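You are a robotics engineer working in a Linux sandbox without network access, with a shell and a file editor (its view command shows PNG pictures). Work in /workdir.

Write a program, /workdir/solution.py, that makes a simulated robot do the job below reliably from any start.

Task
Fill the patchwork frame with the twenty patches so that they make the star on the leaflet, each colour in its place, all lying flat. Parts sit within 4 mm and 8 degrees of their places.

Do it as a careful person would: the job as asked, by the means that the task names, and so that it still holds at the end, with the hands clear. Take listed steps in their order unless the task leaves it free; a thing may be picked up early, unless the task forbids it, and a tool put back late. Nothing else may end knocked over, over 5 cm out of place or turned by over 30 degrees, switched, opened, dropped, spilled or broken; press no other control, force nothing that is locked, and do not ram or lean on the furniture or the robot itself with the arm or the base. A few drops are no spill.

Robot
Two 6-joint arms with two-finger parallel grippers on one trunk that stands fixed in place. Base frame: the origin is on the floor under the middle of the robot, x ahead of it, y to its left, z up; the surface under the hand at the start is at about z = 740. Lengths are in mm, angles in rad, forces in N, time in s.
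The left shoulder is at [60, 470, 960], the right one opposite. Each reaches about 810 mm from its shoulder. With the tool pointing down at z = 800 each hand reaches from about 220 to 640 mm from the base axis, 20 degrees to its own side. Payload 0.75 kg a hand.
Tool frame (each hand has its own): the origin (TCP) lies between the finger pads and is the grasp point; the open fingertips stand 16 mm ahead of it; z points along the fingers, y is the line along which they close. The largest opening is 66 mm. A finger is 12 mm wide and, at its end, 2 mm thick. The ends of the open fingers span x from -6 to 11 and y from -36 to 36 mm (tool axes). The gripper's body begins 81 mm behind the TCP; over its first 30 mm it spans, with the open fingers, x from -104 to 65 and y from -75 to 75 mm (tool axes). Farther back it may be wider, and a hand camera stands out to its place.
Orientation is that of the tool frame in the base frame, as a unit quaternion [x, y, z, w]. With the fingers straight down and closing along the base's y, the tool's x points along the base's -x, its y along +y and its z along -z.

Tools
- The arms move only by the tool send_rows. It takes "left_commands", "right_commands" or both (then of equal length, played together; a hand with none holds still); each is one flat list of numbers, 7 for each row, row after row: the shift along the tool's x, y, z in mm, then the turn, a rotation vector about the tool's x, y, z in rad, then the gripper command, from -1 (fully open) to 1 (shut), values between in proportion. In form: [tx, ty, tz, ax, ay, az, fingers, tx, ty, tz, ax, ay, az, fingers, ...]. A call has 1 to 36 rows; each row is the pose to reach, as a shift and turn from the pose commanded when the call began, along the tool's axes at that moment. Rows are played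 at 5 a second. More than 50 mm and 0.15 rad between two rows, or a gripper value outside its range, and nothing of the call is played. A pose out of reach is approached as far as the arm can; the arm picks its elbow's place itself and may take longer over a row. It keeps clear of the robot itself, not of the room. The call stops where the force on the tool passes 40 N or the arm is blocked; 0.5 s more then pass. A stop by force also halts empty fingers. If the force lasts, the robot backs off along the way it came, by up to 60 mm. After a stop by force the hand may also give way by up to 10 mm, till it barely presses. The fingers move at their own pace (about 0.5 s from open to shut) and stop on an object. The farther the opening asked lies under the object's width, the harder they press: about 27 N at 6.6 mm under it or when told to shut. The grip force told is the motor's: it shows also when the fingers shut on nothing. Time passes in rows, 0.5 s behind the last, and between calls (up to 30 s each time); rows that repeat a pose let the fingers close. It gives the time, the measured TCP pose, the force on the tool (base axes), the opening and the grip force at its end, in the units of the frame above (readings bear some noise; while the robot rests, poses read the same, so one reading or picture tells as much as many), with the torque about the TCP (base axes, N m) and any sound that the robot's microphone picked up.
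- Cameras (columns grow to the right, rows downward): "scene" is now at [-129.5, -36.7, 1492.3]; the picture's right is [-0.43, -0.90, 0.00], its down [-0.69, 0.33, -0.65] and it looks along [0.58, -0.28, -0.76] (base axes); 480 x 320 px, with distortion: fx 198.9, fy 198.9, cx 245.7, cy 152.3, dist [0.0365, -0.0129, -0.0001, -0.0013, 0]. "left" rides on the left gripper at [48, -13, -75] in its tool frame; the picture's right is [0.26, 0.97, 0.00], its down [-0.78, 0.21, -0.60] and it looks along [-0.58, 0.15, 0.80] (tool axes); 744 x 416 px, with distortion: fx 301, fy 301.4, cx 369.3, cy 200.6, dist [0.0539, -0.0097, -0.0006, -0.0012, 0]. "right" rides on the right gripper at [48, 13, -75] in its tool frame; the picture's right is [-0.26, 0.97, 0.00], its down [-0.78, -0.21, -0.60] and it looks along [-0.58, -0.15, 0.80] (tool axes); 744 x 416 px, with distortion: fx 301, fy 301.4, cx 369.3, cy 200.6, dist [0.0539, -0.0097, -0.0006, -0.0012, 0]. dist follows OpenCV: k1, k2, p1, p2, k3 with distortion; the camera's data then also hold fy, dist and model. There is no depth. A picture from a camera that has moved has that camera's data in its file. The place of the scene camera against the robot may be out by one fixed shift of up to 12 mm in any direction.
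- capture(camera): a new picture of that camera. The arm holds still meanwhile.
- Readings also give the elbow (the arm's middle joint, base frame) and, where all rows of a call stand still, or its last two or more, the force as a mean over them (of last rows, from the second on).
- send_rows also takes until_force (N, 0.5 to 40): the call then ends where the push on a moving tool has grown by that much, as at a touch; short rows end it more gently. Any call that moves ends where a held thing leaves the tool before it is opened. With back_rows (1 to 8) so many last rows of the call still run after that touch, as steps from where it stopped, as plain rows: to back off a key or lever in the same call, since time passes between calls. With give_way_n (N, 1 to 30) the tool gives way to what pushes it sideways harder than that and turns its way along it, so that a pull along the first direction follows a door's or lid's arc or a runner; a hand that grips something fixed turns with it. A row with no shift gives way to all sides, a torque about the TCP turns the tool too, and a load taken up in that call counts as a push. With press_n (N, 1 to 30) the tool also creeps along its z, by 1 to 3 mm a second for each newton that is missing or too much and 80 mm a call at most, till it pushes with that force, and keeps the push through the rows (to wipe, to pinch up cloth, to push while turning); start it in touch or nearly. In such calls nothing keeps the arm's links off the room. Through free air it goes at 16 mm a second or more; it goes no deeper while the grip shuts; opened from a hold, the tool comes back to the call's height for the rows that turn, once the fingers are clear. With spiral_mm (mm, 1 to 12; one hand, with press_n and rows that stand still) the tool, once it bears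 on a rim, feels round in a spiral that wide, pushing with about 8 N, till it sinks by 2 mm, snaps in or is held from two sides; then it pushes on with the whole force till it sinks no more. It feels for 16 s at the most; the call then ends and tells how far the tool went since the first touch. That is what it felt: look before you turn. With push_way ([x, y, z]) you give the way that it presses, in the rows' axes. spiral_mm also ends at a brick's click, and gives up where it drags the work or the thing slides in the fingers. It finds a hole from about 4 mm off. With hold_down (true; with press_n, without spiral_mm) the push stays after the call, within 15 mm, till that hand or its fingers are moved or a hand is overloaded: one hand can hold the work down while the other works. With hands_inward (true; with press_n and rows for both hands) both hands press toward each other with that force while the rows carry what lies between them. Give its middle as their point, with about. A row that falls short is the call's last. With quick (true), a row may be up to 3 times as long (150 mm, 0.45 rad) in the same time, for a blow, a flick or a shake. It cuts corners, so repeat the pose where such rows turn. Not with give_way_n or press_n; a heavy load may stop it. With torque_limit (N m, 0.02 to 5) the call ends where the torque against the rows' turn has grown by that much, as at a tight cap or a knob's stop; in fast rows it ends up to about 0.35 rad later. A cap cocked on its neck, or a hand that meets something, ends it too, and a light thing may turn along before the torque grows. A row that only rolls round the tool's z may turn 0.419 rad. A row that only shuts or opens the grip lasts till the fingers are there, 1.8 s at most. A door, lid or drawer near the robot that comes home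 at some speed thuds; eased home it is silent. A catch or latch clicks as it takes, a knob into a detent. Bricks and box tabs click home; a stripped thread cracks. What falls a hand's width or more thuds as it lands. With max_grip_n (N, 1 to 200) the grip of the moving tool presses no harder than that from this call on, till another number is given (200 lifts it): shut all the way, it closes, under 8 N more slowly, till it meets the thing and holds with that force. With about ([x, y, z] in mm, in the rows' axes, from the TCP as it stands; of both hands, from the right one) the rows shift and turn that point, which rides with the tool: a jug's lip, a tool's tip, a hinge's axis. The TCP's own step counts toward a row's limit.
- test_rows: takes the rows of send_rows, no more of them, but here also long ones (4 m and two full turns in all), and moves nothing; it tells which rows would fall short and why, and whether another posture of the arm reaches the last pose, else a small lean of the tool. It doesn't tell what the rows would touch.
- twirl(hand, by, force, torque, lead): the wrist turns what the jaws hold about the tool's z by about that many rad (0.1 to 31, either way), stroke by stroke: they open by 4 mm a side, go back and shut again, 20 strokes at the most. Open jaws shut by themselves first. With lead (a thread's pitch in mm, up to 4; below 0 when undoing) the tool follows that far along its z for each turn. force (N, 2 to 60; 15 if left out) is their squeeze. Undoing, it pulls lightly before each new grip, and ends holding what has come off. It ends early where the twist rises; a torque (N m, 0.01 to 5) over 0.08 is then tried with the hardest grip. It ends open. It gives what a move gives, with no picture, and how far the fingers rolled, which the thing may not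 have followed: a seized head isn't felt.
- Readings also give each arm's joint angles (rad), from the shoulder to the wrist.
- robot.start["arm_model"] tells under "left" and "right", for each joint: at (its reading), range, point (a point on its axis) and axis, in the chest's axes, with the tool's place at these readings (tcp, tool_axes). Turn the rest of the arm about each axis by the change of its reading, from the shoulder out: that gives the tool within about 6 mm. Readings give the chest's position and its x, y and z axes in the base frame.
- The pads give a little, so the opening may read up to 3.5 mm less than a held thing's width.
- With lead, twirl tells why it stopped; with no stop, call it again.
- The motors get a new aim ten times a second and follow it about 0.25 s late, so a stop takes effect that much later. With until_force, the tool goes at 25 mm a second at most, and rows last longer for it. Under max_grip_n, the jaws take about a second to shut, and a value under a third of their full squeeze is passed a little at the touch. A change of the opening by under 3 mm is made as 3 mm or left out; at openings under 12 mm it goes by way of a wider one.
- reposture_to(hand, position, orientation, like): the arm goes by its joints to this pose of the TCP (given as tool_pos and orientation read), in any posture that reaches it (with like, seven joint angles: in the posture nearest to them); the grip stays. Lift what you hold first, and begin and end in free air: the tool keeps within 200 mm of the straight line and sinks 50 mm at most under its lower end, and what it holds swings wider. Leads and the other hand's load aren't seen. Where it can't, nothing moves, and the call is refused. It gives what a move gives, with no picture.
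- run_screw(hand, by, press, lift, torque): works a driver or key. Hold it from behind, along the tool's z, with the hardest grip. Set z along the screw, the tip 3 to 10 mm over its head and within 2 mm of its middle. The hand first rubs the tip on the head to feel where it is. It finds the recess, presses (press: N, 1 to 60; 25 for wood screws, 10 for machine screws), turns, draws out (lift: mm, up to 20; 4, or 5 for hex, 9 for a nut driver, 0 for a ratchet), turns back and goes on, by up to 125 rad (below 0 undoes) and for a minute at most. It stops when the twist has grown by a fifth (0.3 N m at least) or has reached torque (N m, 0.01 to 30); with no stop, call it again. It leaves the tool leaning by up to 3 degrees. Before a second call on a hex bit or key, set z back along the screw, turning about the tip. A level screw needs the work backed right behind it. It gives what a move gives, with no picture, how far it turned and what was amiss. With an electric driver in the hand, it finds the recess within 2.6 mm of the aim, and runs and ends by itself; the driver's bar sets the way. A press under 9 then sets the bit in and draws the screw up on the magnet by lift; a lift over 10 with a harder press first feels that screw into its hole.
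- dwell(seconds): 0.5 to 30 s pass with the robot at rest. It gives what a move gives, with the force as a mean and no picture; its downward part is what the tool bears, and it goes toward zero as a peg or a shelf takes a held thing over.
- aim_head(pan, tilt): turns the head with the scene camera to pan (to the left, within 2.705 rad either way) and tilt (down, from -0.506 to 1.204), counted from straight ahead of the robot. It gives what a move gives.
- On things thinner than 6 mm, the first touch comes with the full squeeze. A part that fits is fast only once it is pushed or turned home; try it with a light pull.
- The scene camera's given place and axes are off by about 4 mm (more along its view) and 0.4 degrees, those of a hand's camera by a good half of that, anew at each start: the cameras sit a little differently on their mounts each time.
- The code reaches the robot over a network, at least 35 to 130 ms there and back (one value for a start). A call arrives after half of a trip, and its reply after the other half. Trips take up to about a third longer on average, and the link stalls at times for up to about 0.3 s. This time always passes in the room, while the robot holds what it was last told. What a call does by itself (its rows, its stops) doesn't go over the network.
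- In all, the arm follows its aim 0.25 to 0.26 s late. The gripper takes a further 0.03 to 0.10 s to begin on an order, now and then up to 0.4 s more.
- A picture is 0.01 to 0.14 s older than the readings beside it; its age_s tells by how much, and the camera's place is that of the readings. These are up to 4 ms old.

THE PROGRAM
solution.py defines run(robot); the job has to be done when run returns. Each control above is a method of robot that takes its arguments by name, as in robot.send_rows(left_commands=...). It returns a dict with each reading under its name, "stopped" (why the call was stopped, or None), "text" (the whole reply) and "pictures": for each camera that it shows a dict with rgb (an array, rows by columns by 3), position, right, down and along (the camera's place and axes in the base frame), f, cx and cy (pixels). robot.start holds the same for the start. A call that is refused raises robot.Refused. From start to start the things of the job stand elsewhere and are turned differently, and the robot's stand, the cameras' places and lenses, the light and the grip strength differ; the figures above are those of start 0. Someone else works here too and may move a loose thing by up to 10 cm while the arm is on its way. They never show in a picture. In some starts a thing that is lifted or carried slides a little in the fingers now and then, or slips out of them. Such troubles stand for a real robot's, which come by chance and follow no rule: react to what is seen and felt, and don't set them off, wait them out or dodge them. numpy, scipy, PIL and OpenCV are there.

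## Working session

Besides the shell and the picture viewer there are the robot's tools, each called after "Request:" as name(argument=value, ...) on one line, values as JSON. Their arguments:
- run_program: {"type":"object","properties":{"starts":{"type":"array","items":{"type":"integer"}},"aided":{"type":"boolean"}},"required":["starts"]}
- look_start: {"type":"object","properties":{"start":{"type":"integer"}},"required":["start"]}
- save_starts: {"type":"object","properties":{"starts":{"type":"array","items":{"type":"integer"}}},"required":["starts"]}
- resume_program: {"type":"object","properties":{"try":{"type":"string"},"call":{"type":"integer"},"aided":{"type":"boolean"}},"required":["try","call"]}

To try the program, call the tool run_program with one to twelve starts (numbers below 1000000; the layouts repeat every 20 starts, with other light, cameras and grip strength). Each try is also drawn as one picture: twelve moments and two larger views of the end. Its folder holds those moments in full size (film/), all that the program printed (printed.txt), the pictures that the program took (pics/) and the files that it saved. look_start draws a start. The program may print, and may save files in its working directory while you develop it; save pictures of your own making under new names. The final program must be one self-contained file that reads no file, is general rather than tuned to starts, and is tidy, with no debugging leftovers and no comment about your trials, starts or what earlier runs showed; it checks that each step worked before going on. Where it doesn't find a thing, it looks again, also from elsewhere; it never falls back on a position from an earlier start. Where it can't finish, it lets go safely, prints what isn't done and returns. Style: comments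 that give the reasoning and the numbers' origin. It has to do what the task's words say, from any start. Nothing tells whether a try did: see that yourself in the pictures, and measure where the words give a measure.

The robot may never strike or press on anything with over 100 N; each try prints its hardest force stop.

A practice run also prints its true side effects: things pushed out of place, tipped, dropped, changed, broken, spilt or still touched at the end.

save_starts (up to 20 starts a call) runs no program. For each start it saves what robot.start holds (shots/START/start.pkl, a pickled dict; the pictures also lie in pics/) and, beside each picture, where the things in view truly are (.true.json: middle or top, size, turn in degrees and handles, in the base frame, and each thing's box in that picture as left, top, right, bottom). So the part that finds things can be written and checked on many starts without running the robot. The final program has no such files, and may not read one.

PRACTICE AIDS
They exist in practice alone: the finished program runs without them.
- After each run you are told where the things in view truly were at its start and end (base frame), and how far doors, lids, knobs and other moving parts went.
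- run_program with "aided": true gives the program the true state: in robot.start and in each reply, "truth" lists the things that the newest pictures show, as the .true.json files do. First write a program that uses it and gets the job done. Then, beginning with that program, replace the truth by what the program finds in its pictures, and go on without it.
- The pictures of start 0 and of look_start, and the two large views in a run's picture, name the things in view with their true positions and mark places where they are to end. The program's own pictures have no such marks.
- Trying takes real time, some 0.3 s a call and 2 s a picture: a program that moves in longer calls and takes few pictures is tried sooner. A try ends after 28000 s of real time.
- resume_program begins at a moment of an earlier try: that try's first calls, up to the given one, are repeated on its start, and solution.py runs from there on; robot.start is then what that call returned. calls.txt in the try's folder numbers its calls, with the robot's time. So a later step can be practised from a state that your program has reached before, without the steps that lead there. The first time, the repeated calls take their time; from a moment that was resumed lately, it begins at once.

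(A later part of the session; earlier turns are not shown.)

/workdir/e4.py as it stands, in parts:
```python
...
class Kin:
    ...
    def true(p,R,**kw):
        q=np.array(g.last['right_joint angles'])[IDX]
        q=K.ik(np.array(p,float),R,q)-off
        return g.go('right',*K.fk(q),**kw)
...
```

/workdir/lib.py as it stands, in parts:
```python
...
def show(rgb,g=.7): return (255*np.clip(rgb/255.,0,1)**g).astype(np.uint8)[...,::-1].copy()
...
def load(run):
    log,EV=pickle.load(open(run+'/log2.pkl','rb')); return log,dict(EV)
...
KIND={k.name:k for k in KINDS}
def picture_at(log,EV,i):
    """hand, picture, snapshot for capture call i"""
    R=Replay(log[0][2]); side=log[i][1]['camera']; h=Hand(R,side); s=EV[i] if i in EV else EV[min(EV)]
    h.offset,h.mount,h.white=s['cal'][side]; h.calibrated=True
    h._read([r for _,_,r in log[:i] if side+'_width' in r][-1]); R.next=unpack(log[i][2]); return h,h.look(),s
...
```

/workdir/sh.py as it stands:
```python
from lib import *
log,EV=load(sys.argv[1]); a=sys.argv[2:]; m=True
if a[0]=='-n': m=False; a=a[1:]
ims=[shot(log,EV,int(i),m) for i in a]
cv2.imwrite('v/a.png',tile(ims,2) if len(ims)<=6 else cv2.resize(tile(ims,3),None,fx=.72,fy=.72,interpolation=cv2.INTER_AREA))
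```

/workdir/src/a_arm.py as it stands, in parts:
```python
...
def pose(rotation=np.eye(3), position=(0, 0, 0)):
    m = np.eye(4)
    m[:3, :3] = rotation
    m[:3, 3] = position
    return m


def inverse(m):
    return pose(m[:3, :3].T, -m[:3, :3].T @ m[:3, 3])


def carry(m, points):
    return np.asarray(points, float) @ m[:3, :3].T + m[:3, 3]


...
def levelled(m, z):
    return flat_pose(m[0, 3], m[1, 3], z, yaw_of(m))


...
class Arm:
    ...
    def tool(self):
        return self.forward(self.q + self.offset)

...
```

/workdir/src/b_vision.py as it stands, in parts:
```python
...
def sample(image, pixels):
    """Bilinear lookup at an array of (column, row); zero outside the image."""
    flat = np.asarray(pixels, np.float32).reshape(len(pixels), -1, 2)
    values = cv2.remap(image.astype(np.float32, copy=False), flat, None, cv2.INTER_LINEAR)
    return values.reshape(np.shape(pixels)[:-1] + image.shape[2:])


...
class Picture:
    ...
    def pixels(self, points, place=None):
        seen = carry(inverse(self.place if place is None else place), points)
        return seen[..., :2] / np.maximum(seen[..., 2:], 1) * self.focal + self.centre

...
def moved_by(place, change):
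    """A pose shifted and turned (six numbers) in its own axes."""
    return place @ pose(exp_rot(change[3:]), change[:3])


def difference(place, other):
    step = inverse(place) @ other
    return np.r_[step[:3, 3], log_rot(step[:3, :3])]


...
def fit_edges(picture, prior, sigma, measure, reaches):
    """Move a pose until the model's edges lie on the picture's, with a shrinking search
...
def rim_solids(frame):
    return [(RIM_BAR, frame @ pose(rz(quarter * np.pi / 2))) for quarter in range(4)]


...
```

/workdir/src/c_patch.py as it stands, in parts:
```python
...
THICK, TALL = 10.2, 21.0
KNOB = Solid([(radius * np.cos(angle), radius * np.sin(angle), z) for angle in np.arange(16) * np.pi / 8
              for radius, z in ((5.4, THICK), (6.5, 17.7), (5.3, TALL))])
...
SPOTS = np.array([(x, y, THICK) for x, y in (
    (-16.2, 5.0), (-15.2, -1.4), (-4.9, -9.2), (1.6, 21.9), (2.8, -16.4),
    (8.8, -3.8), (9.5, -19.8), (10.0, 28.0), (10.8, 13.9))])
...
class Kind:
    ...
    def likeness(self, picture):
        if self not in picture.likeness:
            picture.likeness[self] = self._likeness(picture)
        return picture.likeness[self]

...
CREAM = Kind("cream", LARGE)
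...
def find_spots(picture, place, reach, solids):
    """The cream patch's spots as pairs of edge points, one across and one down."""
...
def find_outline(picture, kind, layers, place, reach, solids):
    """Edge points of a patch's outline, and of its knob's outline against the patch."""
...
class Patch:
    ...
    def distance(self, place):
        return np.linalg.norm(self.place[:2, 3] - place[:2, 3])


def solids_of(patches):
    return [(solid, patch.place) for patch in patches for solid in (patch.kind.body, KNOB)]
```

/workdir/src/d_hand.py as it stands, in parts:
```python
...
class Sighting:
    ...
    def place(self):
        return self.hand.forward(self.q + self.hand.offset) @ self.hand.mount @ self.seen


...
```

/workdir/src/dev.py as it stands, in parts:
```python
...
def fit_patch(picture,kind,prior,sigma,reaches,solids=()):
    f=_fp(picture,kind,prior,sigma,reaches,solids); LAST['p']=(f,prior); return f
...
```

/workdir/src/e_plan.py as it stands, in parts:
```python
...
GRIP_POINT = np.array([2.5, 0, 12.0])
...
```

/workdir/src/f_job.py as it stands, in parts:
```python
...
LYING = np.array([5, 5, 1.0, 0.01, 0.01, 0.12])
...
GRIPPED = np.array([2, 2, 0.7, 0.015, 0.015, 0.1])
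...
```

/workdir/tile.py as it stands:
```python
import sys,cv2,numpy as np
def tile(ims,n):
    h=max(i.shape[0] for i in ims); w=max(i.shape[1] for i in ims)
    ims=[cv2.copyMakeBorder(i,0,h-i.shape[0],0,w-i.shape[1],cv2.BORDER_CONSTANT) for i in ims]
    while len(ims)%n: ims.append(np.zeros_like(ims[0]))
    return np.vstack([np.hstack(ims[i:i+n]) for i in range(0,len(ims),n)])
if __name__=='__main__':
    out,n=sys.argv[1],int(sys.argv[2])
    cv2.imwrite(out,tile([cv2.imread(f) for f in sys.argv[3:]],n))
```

View /workdir/runs/013_start0/film.png

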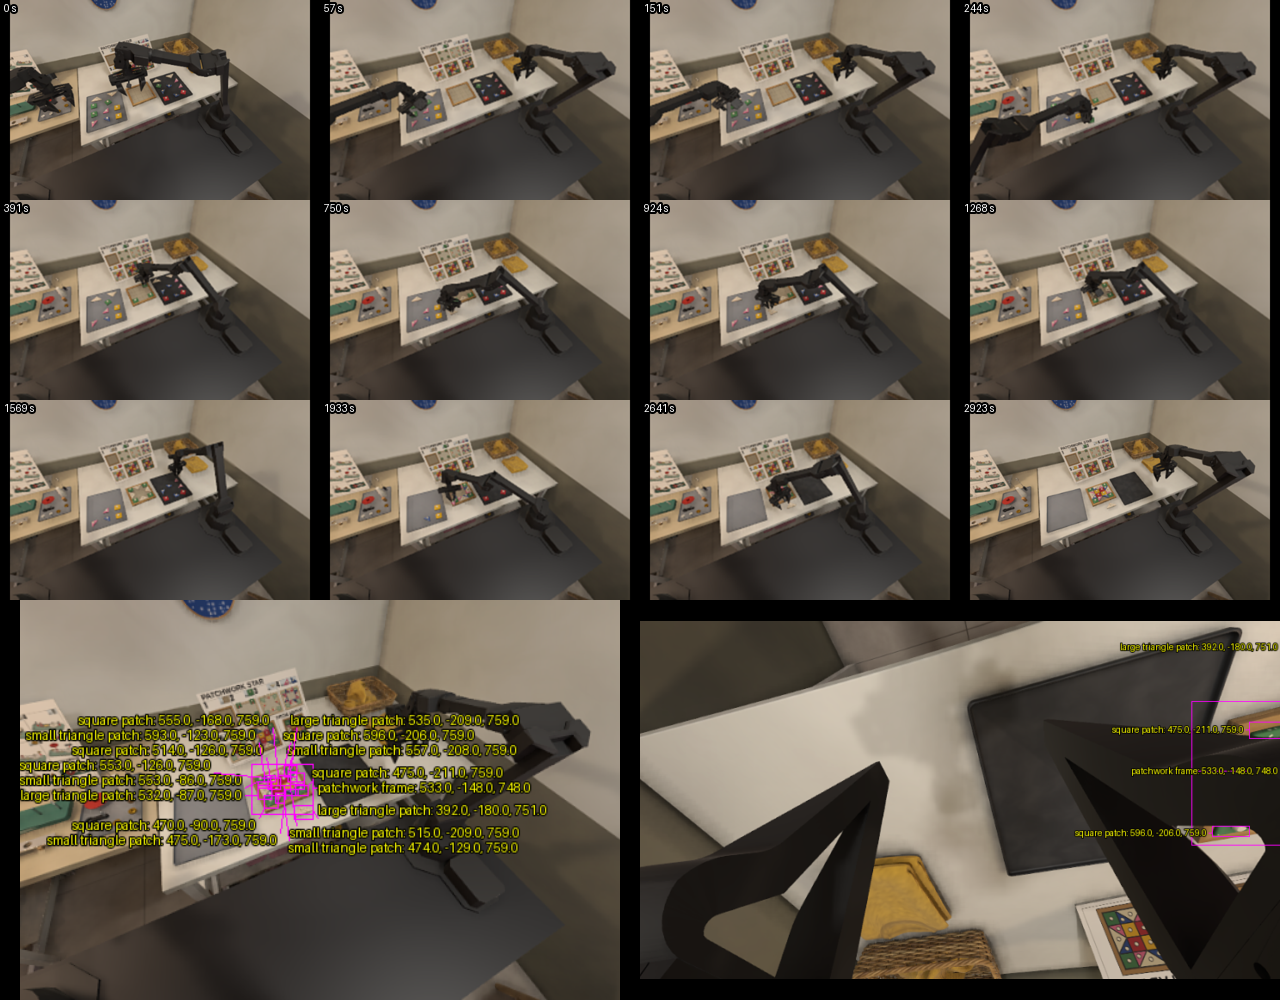

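```bash
cd /workdir && grep -E 'MOVE|LAID|!!|HUNT|INSP|insp|STOP|END' runs/013_start0/dev.txt | cut -c1-150 | sed -n '105,150p'; grep 'refit cream' runs/013_start0/dev.txt | grep -v nb | cut -c1-90 | head -24
cat > t8.py <<'P'
from lib import *
run=sys.argv[1]; log,EV=load(run)
ims=[]
for i in map(int,sys.argv[2:]):
    h,p,s=picture_at(log,EV,i); P=[Patch(KIND[n],pl) for n,pl in s['patches']]
    if s['held'] is not None: P[s['held']].place=h.tool@s['in_hand']
    q=min(P,key=lambda q:q.distance(h.tool@pose(position=GRIP_POINT))); held=s['held'] is not None
    sol=solids_of([o for o in P if o is not q and o.distance(q.place)<75])+rim_solids(s['frame'])
    f=fit_patch(p,q.kind,q.place,GRIPPED if held else LYING,(10,6,3) if held else (14,8,4,3),sol)
    print(i,q.kind.name,held,'%.2f/%d'%(f.share,f.hits),difference(q.place,f.place)*[1,1,1,57,57,57])
    c=p.pixels(f.place[:3,3]+[0,0,10]); S=2.6; o=c-np.array([372,208])/S
    im=cv2.warpAffine(show(p.colour*230),np.array([[S,0,-o[0]*S],[0,S,-o[1]*S]]),(744,416),flags=cv2.INTER_CUBIC)
    for so in (q.kind.body,KNOB): cv2.polylines(im,[cv2.convexHull(((p.pixels(carry(f.place,so.corners))-o)*S*16).astype(np.int32))],True,(255,255,0),1,cv2.LINE_AA,4)
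    ms=[find_outline(p,q.kind,np.dstack([p.colour,q.kind.likeness(p)]),f.place,3,sol)]
    if q.kind is CREAM: ms.append(find_spots(p,f.place,3,[(KNOB,f.place),*sol]))
    for pts,found,nrm,w,l in ms:
        if not len(pts): continue
        miss=((found-p.pixels(carry(f.place,pts)))*nrm).sum(1); print('    looked',l,'found',len(pts),'hits',(abs(miss)<1.2).sum(),np.round(miss[::3],1))
        for u,m in zip(found,miss): cv2.circle(im,tuple(((u-o)*S).astype(int)),2,(0,0,255) if abs(m)>1.2 else (255,0,0),-1)
    cv2.putText(im,str(i),(8,20),0,.6,(0,0,255),2); ims.append(im)
cv2.imwrite('v/a.png',tile(ims[:6],2))
P
export OMP_NUM_THREADS=1 OPENBLAS_NUM_THREADS=1; python3 t8.py runs/013_start0 170 241 304 357 367 561
```

```text
1184  2228 INSPECT
1195  2249 inspect False 2.1/0 2.7/0 3.7/0 2.0/1 2.3/1 1.9/0 0.4/1 1.8/1 2.8/0 2.8/1 2.1/0 1.7/0 0.8/0 3.2/0 0.9/0 0.8/0 1.1/0 1.4/0 0.9/0 3.5/1
1195  2249 == MOVE right pink [ 480.7 -123.   747.7 -178.5] -> cell 13 [ 482.6 -122.8  747.8 -178.1] grip -0 lean -0 cost 0.0
1229  2304    LAID off packed [ 1.  -0.2  0. ] 0.1 deg
1229  2304 == MOVE right cream [ 470.7 -154.6  747.5 -177.9] -> cell 11 [ 472.1 -151.6  747.4 -177.9] grip -0 lean -0 cost 0.0
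1236  2313 !! watch_held Setback('the patch has slipped in the fingers')
1244  2325 HUNT cream [ 389.5 -180.7] (50, 140)
1247  2335 !! confirm Setback('a cream patch is not where it was')
1250  2339 == MOVE right red [ 560.3 -169.4  747.4  -87.1] -> cell 19 [ 557.9 -169.6  747.4  -87.9] grip 105 lean -8 cost 0.2
1271  2370    LAID off packed [0.1 0.4 0.7] 0.8 deg
1271  2370 == MOVE right cream [ 600.3 -145.2  747.7    2.4] -> cell 1 [ 599.1 -147.   747.1    2.1] grip -135 lean 20 cost 1.2
1293  2404    LAID off packed [0.4 1.1 0.5] -0.2 deg
1293  2404 == MOVE right cream [ 390.7 -181.   740.   179.8] -> cell 11 [ 470.9 -151.8  746.9 -177.9] grip -0 lean -0 cost 0.0
1296  2417 HUNT cream [ 390.7 -181. ] (50, 140)
1299  2427 !! confirm Setback('a cream patch is not where it was')
1302  2431 == MOVE right cream [ 390.2 -180.2  740.  -179.9] -> cell 11 [ 470.9 -151.8  746.9 -177.9] grip -0 lean -0 cost 0.0
1305  2441 HUNT cream [ 390.2 -180.2] (50, 140)
1322  2488 !! confirm Setback('a cream patch is not where it was')
1325  2492 == MOVE right cream [ 390.1 -180.6  740.  -179.9] -> cell 11 [ 470.9 -151.8  746.9 -177.9] grip -0 lean -0 cost 0.0
1327  2497 HUNT cream [ 390.1 -180.6] (50, 140)
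1330  2507 !! confirm Setback('a cream patch is not where it was')
1333  2511 == MOVE right cream [ 390.3 -180.3  740.  -179.5] -> cell 11 [ 470.9 -151.8  746.9 -177.9] grip -0 lean -0 cost 0.0
1336  2521 HUNT cream [ 390.3 -180.3] (50, 140)
1338  2525 !! confirm Setback('a cream patch is not where it was')
1341  2530 == MOVE right cream [ 389.8 -179.3  740.   179.9] -> cell 11 [ 470.9 -151.8  746.9 -177.9] grip -0 lean -0 cost 0.0
1343  2533 HUNT cream [ 389.8 -179.3] (50, 140)
1345  2537 !! confirm Setback('a cream patch is not where it was')
1348  2541 == MOVE right cream [ 389.7 -178.7  740.  -179.9] -> cell 11 [ 470.9 -151.8  746.9 -177.9] grip -0 lean -0 cost 0.0
1350  2544 HUNT cream [ 389.7 -178.7] (50, 140)
1359  2567 !! confirm Setback('a cream patch is not where it was')
1362  2571 == MOVE right cream [ 391.  -181.7  740.  -179.3] -> cell 11 [ 470.9 -151.8  746.9 -177.9] grip -0 lean -0 cost 0.0
1366  2586 HUNT cream [ 391.  -181.7] (50, 140)
1377  2621 !! confirm Setback('a cream patch is not where it was')
1380  2626 == MOVE right cream [ 390.4 -183.1  740.   179.6] -> cell 11 [ 470.9 -151.8  746.9 -177.9] grip -0 lean -0 cost 0.0
1383  2635 HUNT cream [ 390.4 -183.1] (50, 140)
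1389  2656 !! confirm Setback('a cream patch is not where it was')
1392  2660 == MOVE right cream [ 391.  -180.7  740.  -179.4] -> cell 11 [ 470.9 -151.8  746.9 -177.9] grip -0 lean -0 cost 0.0
1396  2674 HUNT cream [ 391.  -180.7] (50, 140)
1414  2719 !! confirm Setback('a cream patch is not where it was')
1417  2724 == MOVE right cream [ 390.8 -180.2  740.  -179.8] -> cell 11 [ 470.9 -151.8  746.9 -177.9] grip -0 lean -0 cost 0.0
1419  2729 HUNT cream [ 390.8 -180.2] (50, 140)
1428  2752 !! confirm Setback('a cream patch is not where it was')
1431  2756 == MOVE right cream [ 391.2 -182.2  740.  -179.4] -> cell 11 [ 470.9 -151.8  746.9 -177.9] grip -0 lean -0 cost 0.0
1435  2770 HUNT cream [ 391.2 -182.2] (50, 140)
1438  2780 !! confirm Setback('a cream patch is not where it was')
1441  2784 == MOVE right cream [ 390.7 -181.4  740.   179.9] -> cell 11 [ 470.9 -151.8  746.9 -177.9] grip -0 lean -0 cost 0.0
 241   490    refit cream  False 0.44/16 d[ 0.4  0.6  0.1  0.1 -0.   0.1]
 258   524    refit cream  True 1.00/62 d[-0.4  0.5 -0.4 -0.1 -0.  -0.2]
 264   532    refit cream held True 0.73/40 d[ 0.9 -0.1  0.1  0.1 -0.1  1.5]
 267   537    refit cream held True 1.00/21 d[-0.  -0.3  0.3 -0.  -0.   0.1]
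 279   554    refit cream  True 0.91/39 d[ 0.1 -0.1  0.3 -0.  -0.  -0. ]
 283   568    refit cream  True 0.76/38 d[-1.4  0.3  0.1 -0.   0.  -1.3]
 295   587    refit cream  False 0.31/5 d[-0.9  3.9  0.  -0.  -0.  -2.2]
 295   587    refit cream  True 0.82/47 d[-0.1 -0.1 -0.1 -0.   0.  -0.2]
 304   600    refit cream held False 0.50/11 d[-0.3  1.3 -0.  -0.  -0.   0.5]
 312   612    refit cream  True 0.93/67 d[ 4.6 -1.5 -0.3  0.   0.1 -0.3]
 315   624    refit cream  True 0.97/58 d[-0.4  0.4  0.   0.   0.  -0.8]
 324   637    refit cream held False 0.56/10 d[ 1.2 -0.   0.  -0.   0.   1.7]
 332   649    refit cream  False 0.53/16 d[-1.4 -1.4  0.   0.  -0.  -0.1]
 332   649    refit cream  True 0.92/54 d[ 0.  -0.2  0.1  0.   0.1 -0.1]
 334   651    refit cream  True 0.86/51 d[ 0.  -0.2 -0.1 -0.   0.   0.3]
 343   663    refit cream held True 0.72/28 d[ 0.7 -1.   0.1 -0.1  0.   0.7]
 349   674    refit cream  True 0.77/47 d[ 0.3  0.9 -0.   0.   0.   0.6]
 352   684    refit cream  True 0.80/16 d[ 0.3  2.3  0.1 -0.  -0.1 -0.7]
 357   691    refit cream held False 0.42/11 d[ 0.2 -0.3  0.1  0.1 -0.  -1. ]
 365   702    refit cream  True 0.76/16 d[-0.1  1.3  0.1  0.1 -0.   0.4]
 367   705    refit cream  False 0.50/26 d[-0.4  0.1 -0.1  0.  -0.1 -0. ]
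 378   735    refit cream  True 0.84/16 d[ 0.7 -0.   0.4  0.1 -0.1 -0.8]
 384   743    refit cream held False 0.41/9 d[-0.4 -0.1  0.1  0.2 -0.1 -0.3]
 392   755    refit cream  True 0.80/16 d[-0.3  1.8  0.3  0.1 -0.1 -0.1]
170 green False 0.68/42 [-0.95  0.47 -0.01  0.02  0.02  2.81]
    looked 63 found 62 hits 43 [ 2.3 -0.1  1.5 -0.3 -2.7 -2.3  0.1  0.8  0.1  0.9  2.1  2.4 -0.8  0.   0.9 -0.8  0.8  0.3  0.1 -0.6 -0.8]
241 cream False 0.44/16 [ 0.44  0.62  0.06  0.06 -0.05  0.13]
    looked 20 found 20 hits 0 [-2.2 -2.4 -2.2 -2.1 -2.2 -2.3 -2.6]
    looked 16 found 16 hits 16 [ 0.   0.2 -0.2 -0.5  0.   0. ]
304 cream True 0.50/11 [-0.25  1.29 -0.02 -0.03 -0.01  0.46]
    looked 10 found 10 hits 9 [-1.5 -0.3  0.1  0.3]
    looked 8 found 2 hits 2 [0.]
357 cream True 0.42/11 [ 0.19 -0.34  0.11  0.07 -0.02 -0.98]
    looked 18 found 18 hits 5 [-1.3  2.4  0.8 -2.2 -1.8  2.7]
    looked 4 found 4 hits 4 [0.  0.2]
367 cream False 0.50/26 [-0.43  0.07 -0.2   0.04 -0.08 -0.02]
    looked 37 found 37 hits 12 [ 0.  -0.  -0.1 -0.1 -3.2 -3.  -2.8 -3.2 -2.9 -3.2 -3.1 -2.8 -3. ]
    looked 14 found 14 hits 14 [-0.2 -0.8  0.2  0.2 -0.5]
561 cream True 0.59/30 [ 0.58 -0.22 -0.21 -0.14 -0.   -0.05]
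    looked 46 found 46 hits 24 [-0.  -0.2 -0.2 -0.3 -0.  -0.  -0.  -0.1  2.3  2.6  2.7  2.5  3.   2.8  2.8  3. ]
    looked 6 found 6 hits 6 [0.2 0.5]
```

View /workdir/v/a.png

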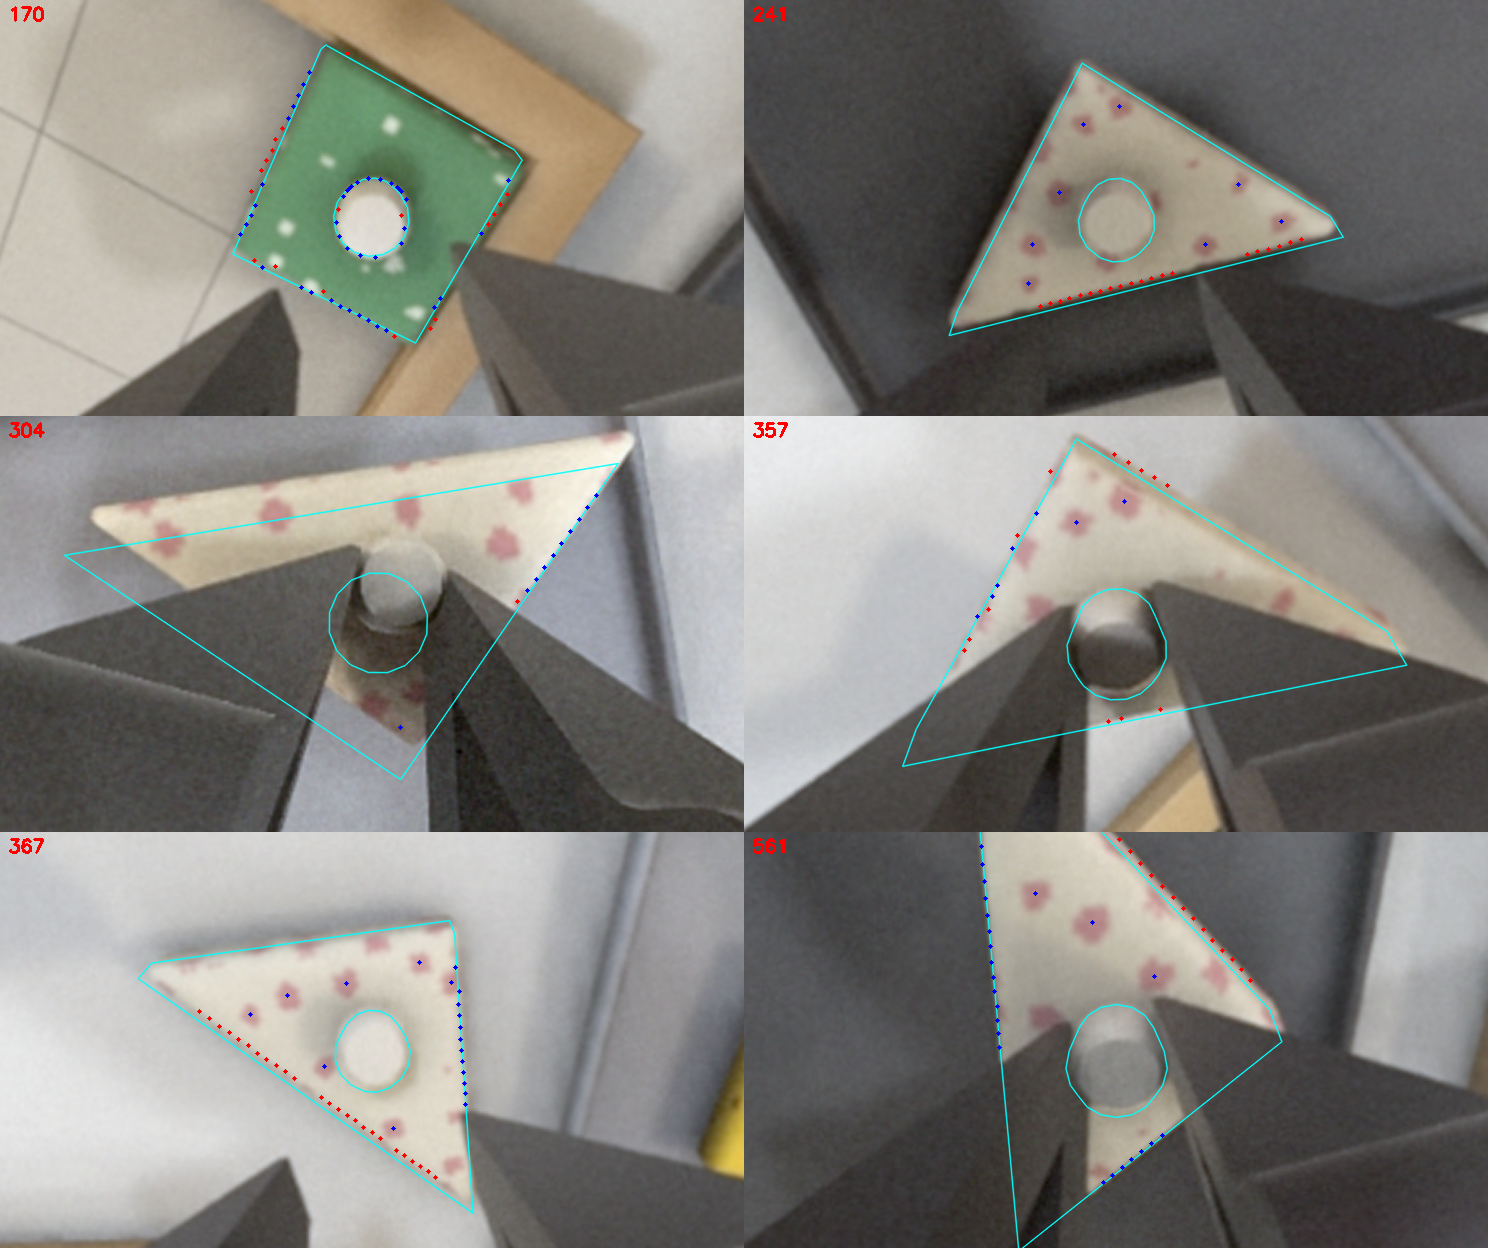

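```bash
cd /workdir && python3 -c "
import json,glob
t=json.load(open(glob.glob('shots/2/pics/*right*.true.json')[0]))
t=t if isinstance(t,list) else t.get('things',t)
for x in t[:4]: print(x)
" | cut -c1-420
cat > t11.py <<'P'
from lib import *
# oblique close-ups of patches
ims=[]
for run in sys.argv[1:]:
  log,EV=load(run); best=[]
  for i in sorted(EV)[1:120]:
    if log[i][0]!='capture': continue
    h,p,s=picture_at(log,EV,i)
    for k,(n,pl) in enumerate(s['patches']):
        if k==s['held']: continue
        d=p.place[:3,3]-pl[:3,3]; px=p.pixels(carry(pl,KIND[n].body.corners))
        if carry(inverse(p.place),pl[:3,3])[2]>40 and (sample(p.clear,px[None])>.99).all() and np.linalg.norm(d)<170:
            best.append((np.hypot(*d[:2])/d[2],i,n,pl))
  best.sort(key=lambda b:-b[0]); seen=set()
  for a,i,n,pl in best:
    if n in seen or len(seen)>=3: continue
    seen.add(n); h,p,s=picture_at(log,EV,i); kind=KIND[n]
    f=fit_patch(p,kind,pl,LYING,(14,8,4,3)); c=p.pixels(f.place[:3,3]+[0,0,10]); S=3.5; o=c-np.array([372,208])/S
    im=cv2.warpAffine(show(p.colour*230),np.array([[S,0,-o[0]*S],[0,S,-o[1]*S]]),(744,416),flags=cv2.INTER_CUBIC)
    for u in p.pixels(carry(f.place,kind.body.corners)): cv2.circle(im,tuple(((u-o)*S).astype(int)),2,(0,0,255),-1)
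    cv2.putText(im,'%d %.0f'%(i,np.degrees(np.arctan(a))),(8,20),0,.6,(0,0,255),2); ims.append(im)
cv2.imwrite('v/a.png',tile(ims[:6],2))
P
export OMP_NUM_THREADS=1 OPENBLAS_NUM_THREADS=1; python3 t11.py runs/013_start0 runs/012_start2
```

```text
{'name': 'patchwork frame', 'centre': [407.0, -151.0, 748.0], 'size': [190.0, 190.0, 16.0], 'yaw': -90.0, 'tilt': 0, 'foot_top_z': [740.0, 756.0], 'box': [291, -17, 484, 174]}
{'name': 'square patch', 'centre': [442.0, -319.0, 755.0], 'size': [39.0, 39.0, 21.0], 'yaw': -178.0, 'tilt': 0, 'foot_top_z': [744.0, 765.0], 'box': [264, 130, 302, 163]}
{'name': 'large triangle patch', 'centre': [508.0, -453.0, 755.0], 'size': [74.0, 39.0, 21.0], 'yaw': -91.0, 'tilt': 0, 'foot_top_z': [744.0, 765.0]}
{'name': 'small triangle patch', 'centre': [296.0, -397.0, 755.0], 'size': [37.0, 37.0, 21.0], 'yaw': -83.0, 'tilt': 0, 'foot_top_z': [744.0, 765.0], 'box': [139, 24, 192, 60]}
```

View /workdir/v/a.png

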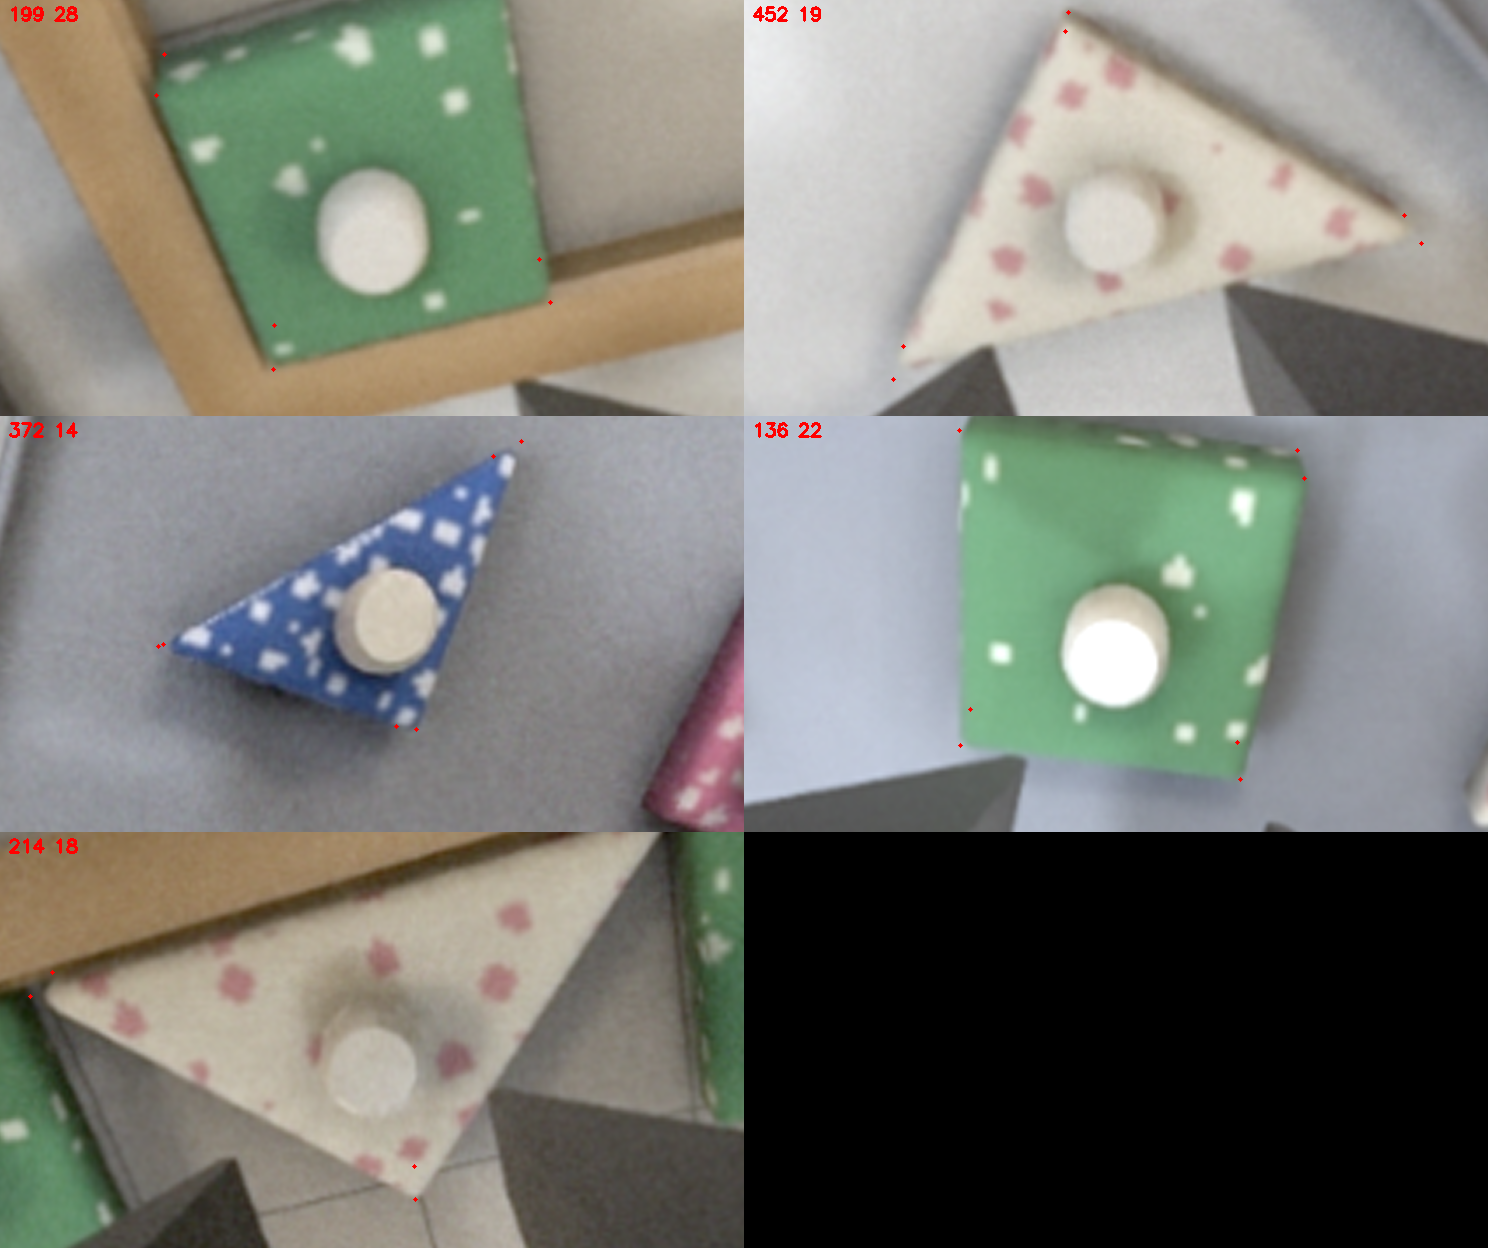

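```bash
cd /workdir && cat > t12.py <<'P'
from lib import *
from scipy.sparse import lil_matrix
D=[]
for run in sys.argv[1:]:
  log,EV=load(run)
  for i in sorted(EV)[1:]:
    if log[i][0]!='capture': continue
    s=EV[i]; h=None
    if not any(n=='cream' for n,_ in s['patches']): continue
    h,p,s=picture_at(log,EV,i); P=[Patch(KIND[n],pl) for n,pl in s['patches']]
    if s['held'] is not None: P[s['held']].place=h.tool@s['in_hand']
    for k,q in enumerate(P):
        if q.kind is not CREAM or np.linalg.norm((q.place-p.place)[:3,3])>190 or carry(inverse(p.place),q.place[:3,3])[2]<40: continue
        sol=solids_of([o for o in P if o is not q and o.distance(q.place)<75])+rim_solids(s['frame'])
        pr=levelled(q.place,q.place[2,3])
        f=fit_edges(p,pr,LYING,lambda pl,r:find_spots(p,pl,r,[(KNOB,pl),*sol]),(14,8,4,3))
        if f.hits<10 or f.share<.85: continue
        a=find_spots(p,f.place,3,[(KNOB,f.place),*sol]); o=find_outline(p,CREAM,np.dstack([p.colour,CREAM.likeness(p)]),f.place,6,sol)
        idx=[int(np.linalg.norm(SPOTS-x,axis=1).argmin()) for x in a[0][::2]]
        D.append(dict(cam=p.place,focal=p.focal,centre=p.centre,place=f.place,idx=idx,px=a[1][::2],o=o,held=k==s['held'],z=pr[2,3]))
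  del log,EV
pickle.dump(D,open('creamD.pkl','wb')); print(len(D),sum(d['held'] for d in D))
P
cat > t13.py <<'P'
from lib import *
from scipy.sparse import lil_matrix
D=pickle.load(open('creamD.pkl','rb')); D=[d for d in D if len(d['o'][0])>12]; D=D[::len(D)//150+1]
N=np.array([[1,0],[-.7071,.7071],[-.7071,-.7071]])
def px(d,pl,pts): s=carry(inverse(d['cam'])@pl,pts); return s[:,:2]/s[:,2:]*d['focal']+d['centre']
for d in D: d['side']=(d['o'][0][:,:2]@N.T).argmax(1); d['top']=d['o'][0][:,2]>5
G=18+9+3
def res(x,parts=False):
    sp=np.c_[x[:18].reshape(9,2)+SPOTS[:,:2],THICK+x[18:27]]; out=[]
    for k,d in enumerate(D):
        c=x[G+6*k:G+6*k+6]; pl=moved_by(d['place'],c*[1,1,1,.01,.01,.01])
        pts=d['o'][0].copy(); pts[:,:2]+=N[d['side']]*np.where(d['top'],x[27],x[28])[:,None]; pts[~d['top'],2]+=x[29]
        out.append(np.r_[(px(d,pl,sp[d['idx']])-d['px']).ravel()/.3,((d['o'][1]-px(d,pl,pts))*d['o'][2]).sum(1)/.8,c[3:5]/.3,(pl[2,3]-d['z'])/(3 if d['held'] else .7)])
    return out if parts else np.concatenate(out+[x[:G]/5])
x=np.zeros(G+6*len(D)); L=[len(r) for r in res(x,True)]; S=lil_matrix((sum(L)+G,len(x)),dtype=int); r=0
for k,l in enumerate(L): S[r:r+l,:G]=1; S[r:r+l,G+6*k:G+6*k+6]=1; r+=l
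S[r:,:G]=1
for loss in('soft_l1','cauchy'): x=least_squares(res,x,jac_sparsity=S,loss=loss,max_nfev=40,x_scale='jac').x
print(len(D)); print(np.c_[x[:18].reshape(9,2)+SPOTS[:,:2],THICK+x[18:27]]); print('top,foot inset, foot z',x[27:30])
R=res(x,True); e=np.concatenate([r[2*len(d['idx']):-3]*.8 for r,d in zip(R,D)]); t=np.concatenate([d['top'] for d in D])
print('edge px',np.percentile(e[t],[5,25,50,75,95]),np.percentile(e[~t],[5,25,50,75,95]),'spots',np.concatenate([r[:2*len(d['idx'])]*.3 for r,d in zip(R,D)]).std())
P
export OMP_NUM_THREADS=1 OPENBLAS_NUM_THREADS=1; time python3 t12.py runs/013_start0 runs/013_start2 runs/012_start2; time python3 t13.py
```

```text
340 6
105
[[-15.23   4.92  11.75]
 [-14.32  -1.51  12.07]
 [ -4.45  -8.95  12.1 ]
 [  2.24  21.6   11.88]
 [  3.34 -16.13  12.1 ]
 [  9.57  -3.93  12.32]
 [ 10.19 -19.18  12.04]
 [ 10.68  27.57  11.98]
 [ 11.42  13.58  12.14]]
top,foot inset, foot z [-0.01  0.    0.  ]
real	0m52.050s
user	0m53.143s
sys	0m1.943s
Traceback (most recent call last):
  File "/workdir/t13.py", line 21, in <module>
    print('edge px',np.percentile(e[t],[5,25,50,75,95]),np.percentile(e[~t],[5,25,50,75,95]),'spots',np.concatenate([r[:2*len(d['idx'])]*.3 for r,d in zip(R,D)]).std())
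                                                        ~~~~~~~~~~~~~^^^^^^^^^^^^^^^^^^^^^^^
IndexError: index -1 is out of bounds for axis 0 with size 0

real	0m16.386s
user	0m16.165s
sys	0m0.119s
```

```bash
cd /workdir && awk '$1>=279 && $1<=345' runs/013_start0/dev.txt | cut -c1-130; echo; awk '$1>=155 && $1<=173' runs/013_start0/dev.txt | cut -c1-130;  export OMP_NUM_THREADS=1; python3 sh.py runs/013_start0 283 295 304 315 324 343
```

```text
 279   554    refit green nb False 0.33/4 d[ 0.   0.3  0.  -0.  -0.   0.1]
 279   554    frame 0.75/239 d[-0.1 -0.2 -0.6  0.1  0.  -0. ]
 279   554    refit cream  True 0.91/39 d[ 0.1 -0.1  0.3 -0.  -0.  -0. ]
 279   554    LAID off packed [1.2 0.8 0.2] 0.3 deg
 279   554 == MOVE left cream [617.3  52.7 744.   -5.9] -> spot [370. -40. 740. -90.] grip 158 lean 35 cost 8.7
 283   568    refit cream  True 0.76/38 d[-1.4  0.3  0.1 -0.   0.  -1.3]
 285   572       nudge [ 6.5  2.6 10.5] -> [ 6.9  1.6 10.1] 0.2 False
 286   574       nudge [ 6.9  1.6 10.1] -> [ 5.9  1.7 10.3] 0.4 False
 287   576       nudge [ 5.9  1.7 10.3] -> [ 6.1  0.8 10.2] 0.2 False
 288   578       nudge [ 6.1  0.8 10.2] -> [ 5.8  0.7 10.1] 0.2 False
 289   579       nudge [ 5.8  0.7 10.1] -> [ 5.   0.3 10.1] 0.5 False
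 290   581 !! pick Setback('the fingers missed the knob')
 290   581 RECOVER width 0.0
 293   585 == MOVE left cream [616.   53.1 744.1  -7.2] -> spot [370. -40. 740. -90.] grip 158 lean 30 cost 8.8
 295   587    refit cream  False 0.31/5 d[-0.9  3.9  0.  -0.  -0.  -2.2]
 295   587    refit cream  True 0.82/47 d[-0.1 -0.1 -0.1 -0.   0.  -0.2]
 297   591       nudge [-4.1 -3.6  1.4] -> [-1.9 -4.3  1.2] -0.3 False
 298   592       nudge [-1.9 -4.3  1.2] -> [-1.5 -3.4  1.4] -0.3 False
 299   594       nudge [-1.5 -3.4  1.4] -> [-1.  -3.3  1.3] -0.1 False
 300   595       nudge [-1.  -3.3  1.3] -> [-1.3 -2.6  1.3] -0.4 False
 301   596       nudge [-1.3 -2.6  1.3] -> [-1.  -2.   1.4] -0.2 False
 303   600    picked width 11.0 [-8.   0.  29.2]
 304   600    refit cream held False 0.50/11 d[-0.3  1.3 -0.  -0.  -0.   0.5]
 304   600 !! watch_held Setback('the patch has slipped in the fingers')
 304   600 RECOVER width 11.0
 309   608       nudge [-0.4  2.2 -0.3] -> [-0.3  0.3 -0.1] 0.1 False
 312   612    refit cream  True 0.93/67 d[ 4.6 -1.5 -0.3  0.   0.1 -0.3]
 312   612 == MOVE left cream [594.3  58.8 743.7  -0.2] -> spot [390.  -40.  740.  -37.5] grip 112 lean 30 cost 7.5
 315   624    refit cream  True 0.97/58 d[-0.4  0.4  0.   0.   0.  -0.8]
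 317   628       nudge [3.5 6.6 1.1] -> [-0.1  1.   1.1] -0.3 False
 318   629       nudge [-0.1  1.   1.1] -> [ 0.4 -0.4  2.3] -0.4 False
 319   631       nudge [ 0.4 -0.4  2.3] -> [ 2.4 -1.1  1.4] -0.3 False
 320   632       nudge [ 2.4 -1.1  1.4] -> [ 2.7 -1.5  5.9] -0.1 False
 321   634       nudge [ 2.7 -1.5  5.9] -> [-0.3 -4.7  1.4] -0.4 False
 323   637    picked width 11.0 [-11.   0.  27.]
 324   637    refit cream held False 0.56/10 d[ 1.2 -0.   0.  -0.   0.   1.7]
 324   637 !! watch_held Setback('the patch has slipped in the fingers')
 324   637 RECOVER width 11.0
 329   645       nudge [ 1.6  2.1 -0.1] -> [0.9 0.2 0.6] -0.2 False
 332   649    refit cream  False 0.53/16 d[-1.4 -1.4  0.   0.  -0.  -0.1]
 332   649    refit cream  True 0.92/54 d[ 0.  -0.2  0.1  0.   0.1 -0.1]
 332   649 == MOVE left cream [594.6  55.  744.1   6.7] -> spot [390.  -40.  740.  -37.5] grip 112 lean 30 cost 8.2
 334   651    refit cream  True 0.86/51 d[ 0.  -0.2 -0.1 -0.   0.   0.3]
 336   654       nudge [ 0.3 -1.4  6. ] -> [ 0.8 -0.7  1.7] 0.1 False
 337   656       nudge [ 0.8 -0.7  1.7] -> [ 0.6 -0.5  1.3] -0.1 False
 338   657       nudge [ 0.6 -0.5  1.3] -> [ 0.8 -0.7  1.3] -0.2 False
 339   658       nudge [ 0.8 -0.7  1.3] -> [ 0.9 -0.4  1.4] 0.0 False
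 340   660       nudge [ 0.9 -0.4  1.4] -> [0.7 0.  1.3] 0.0 False
 342   663    picked width 11.0 [-7.9  0.  28.9]
 343   663    refit cream held True 0.72/28 d[ 0.7 -1.   0.1 -0.1  0.   0.7]

 156   337       nudge [ 0.8  2.1 -0.5] -> [ 1.1  0.8 -0.7] -0.2 True
 157   339       nudge [ 1.1  0.8 -0.7] -> [ 0.  -0.8 -0.1] -0.1 True
 159   342    picked width 11.0 [-0.2  0.  28.8]
 160   342    refit green held True 0.94/46 d[-1.8  1.9 -0.2  0.2  0.   0.6]
 164   352    frame 0.91/218 d[-0.  -0.1 -1.  -0.1 -0.   0.1]
 164   352    refit green held True 0.78/40 d[-0.   0.3  0.1  0.1 -0.1 -0.1]
 165   354       nudge [ 0.3 -0.1 10.5] -> [-1.1 -0.7 -0.3] -0.2 False
 166   355       nudge [-4.4  2.4 -0.3] -> [-0.3  0.3 -0.9] -0.3 True 2 False
 167   357       nudge [-0.3  0.3  2.6] -> [-0.1 -0.   1.2] -0.2 False 2 False
 170   360    frame 0.89/288 d[ 0.1  0.4 -1.3  0.1 -0.1 -0.1]
 170   360    refit green  False 0.58/38 d[-1.3  0.1  0.1 -0.   0.  -0.2]
 170   360 HUNT green [ 597.8 -208.2] (50, 140)
 173   371 hunt True
 173   371 !! confirm Setback('a green patch is not where it was')
 173   371 RECOVER width 65.5
```

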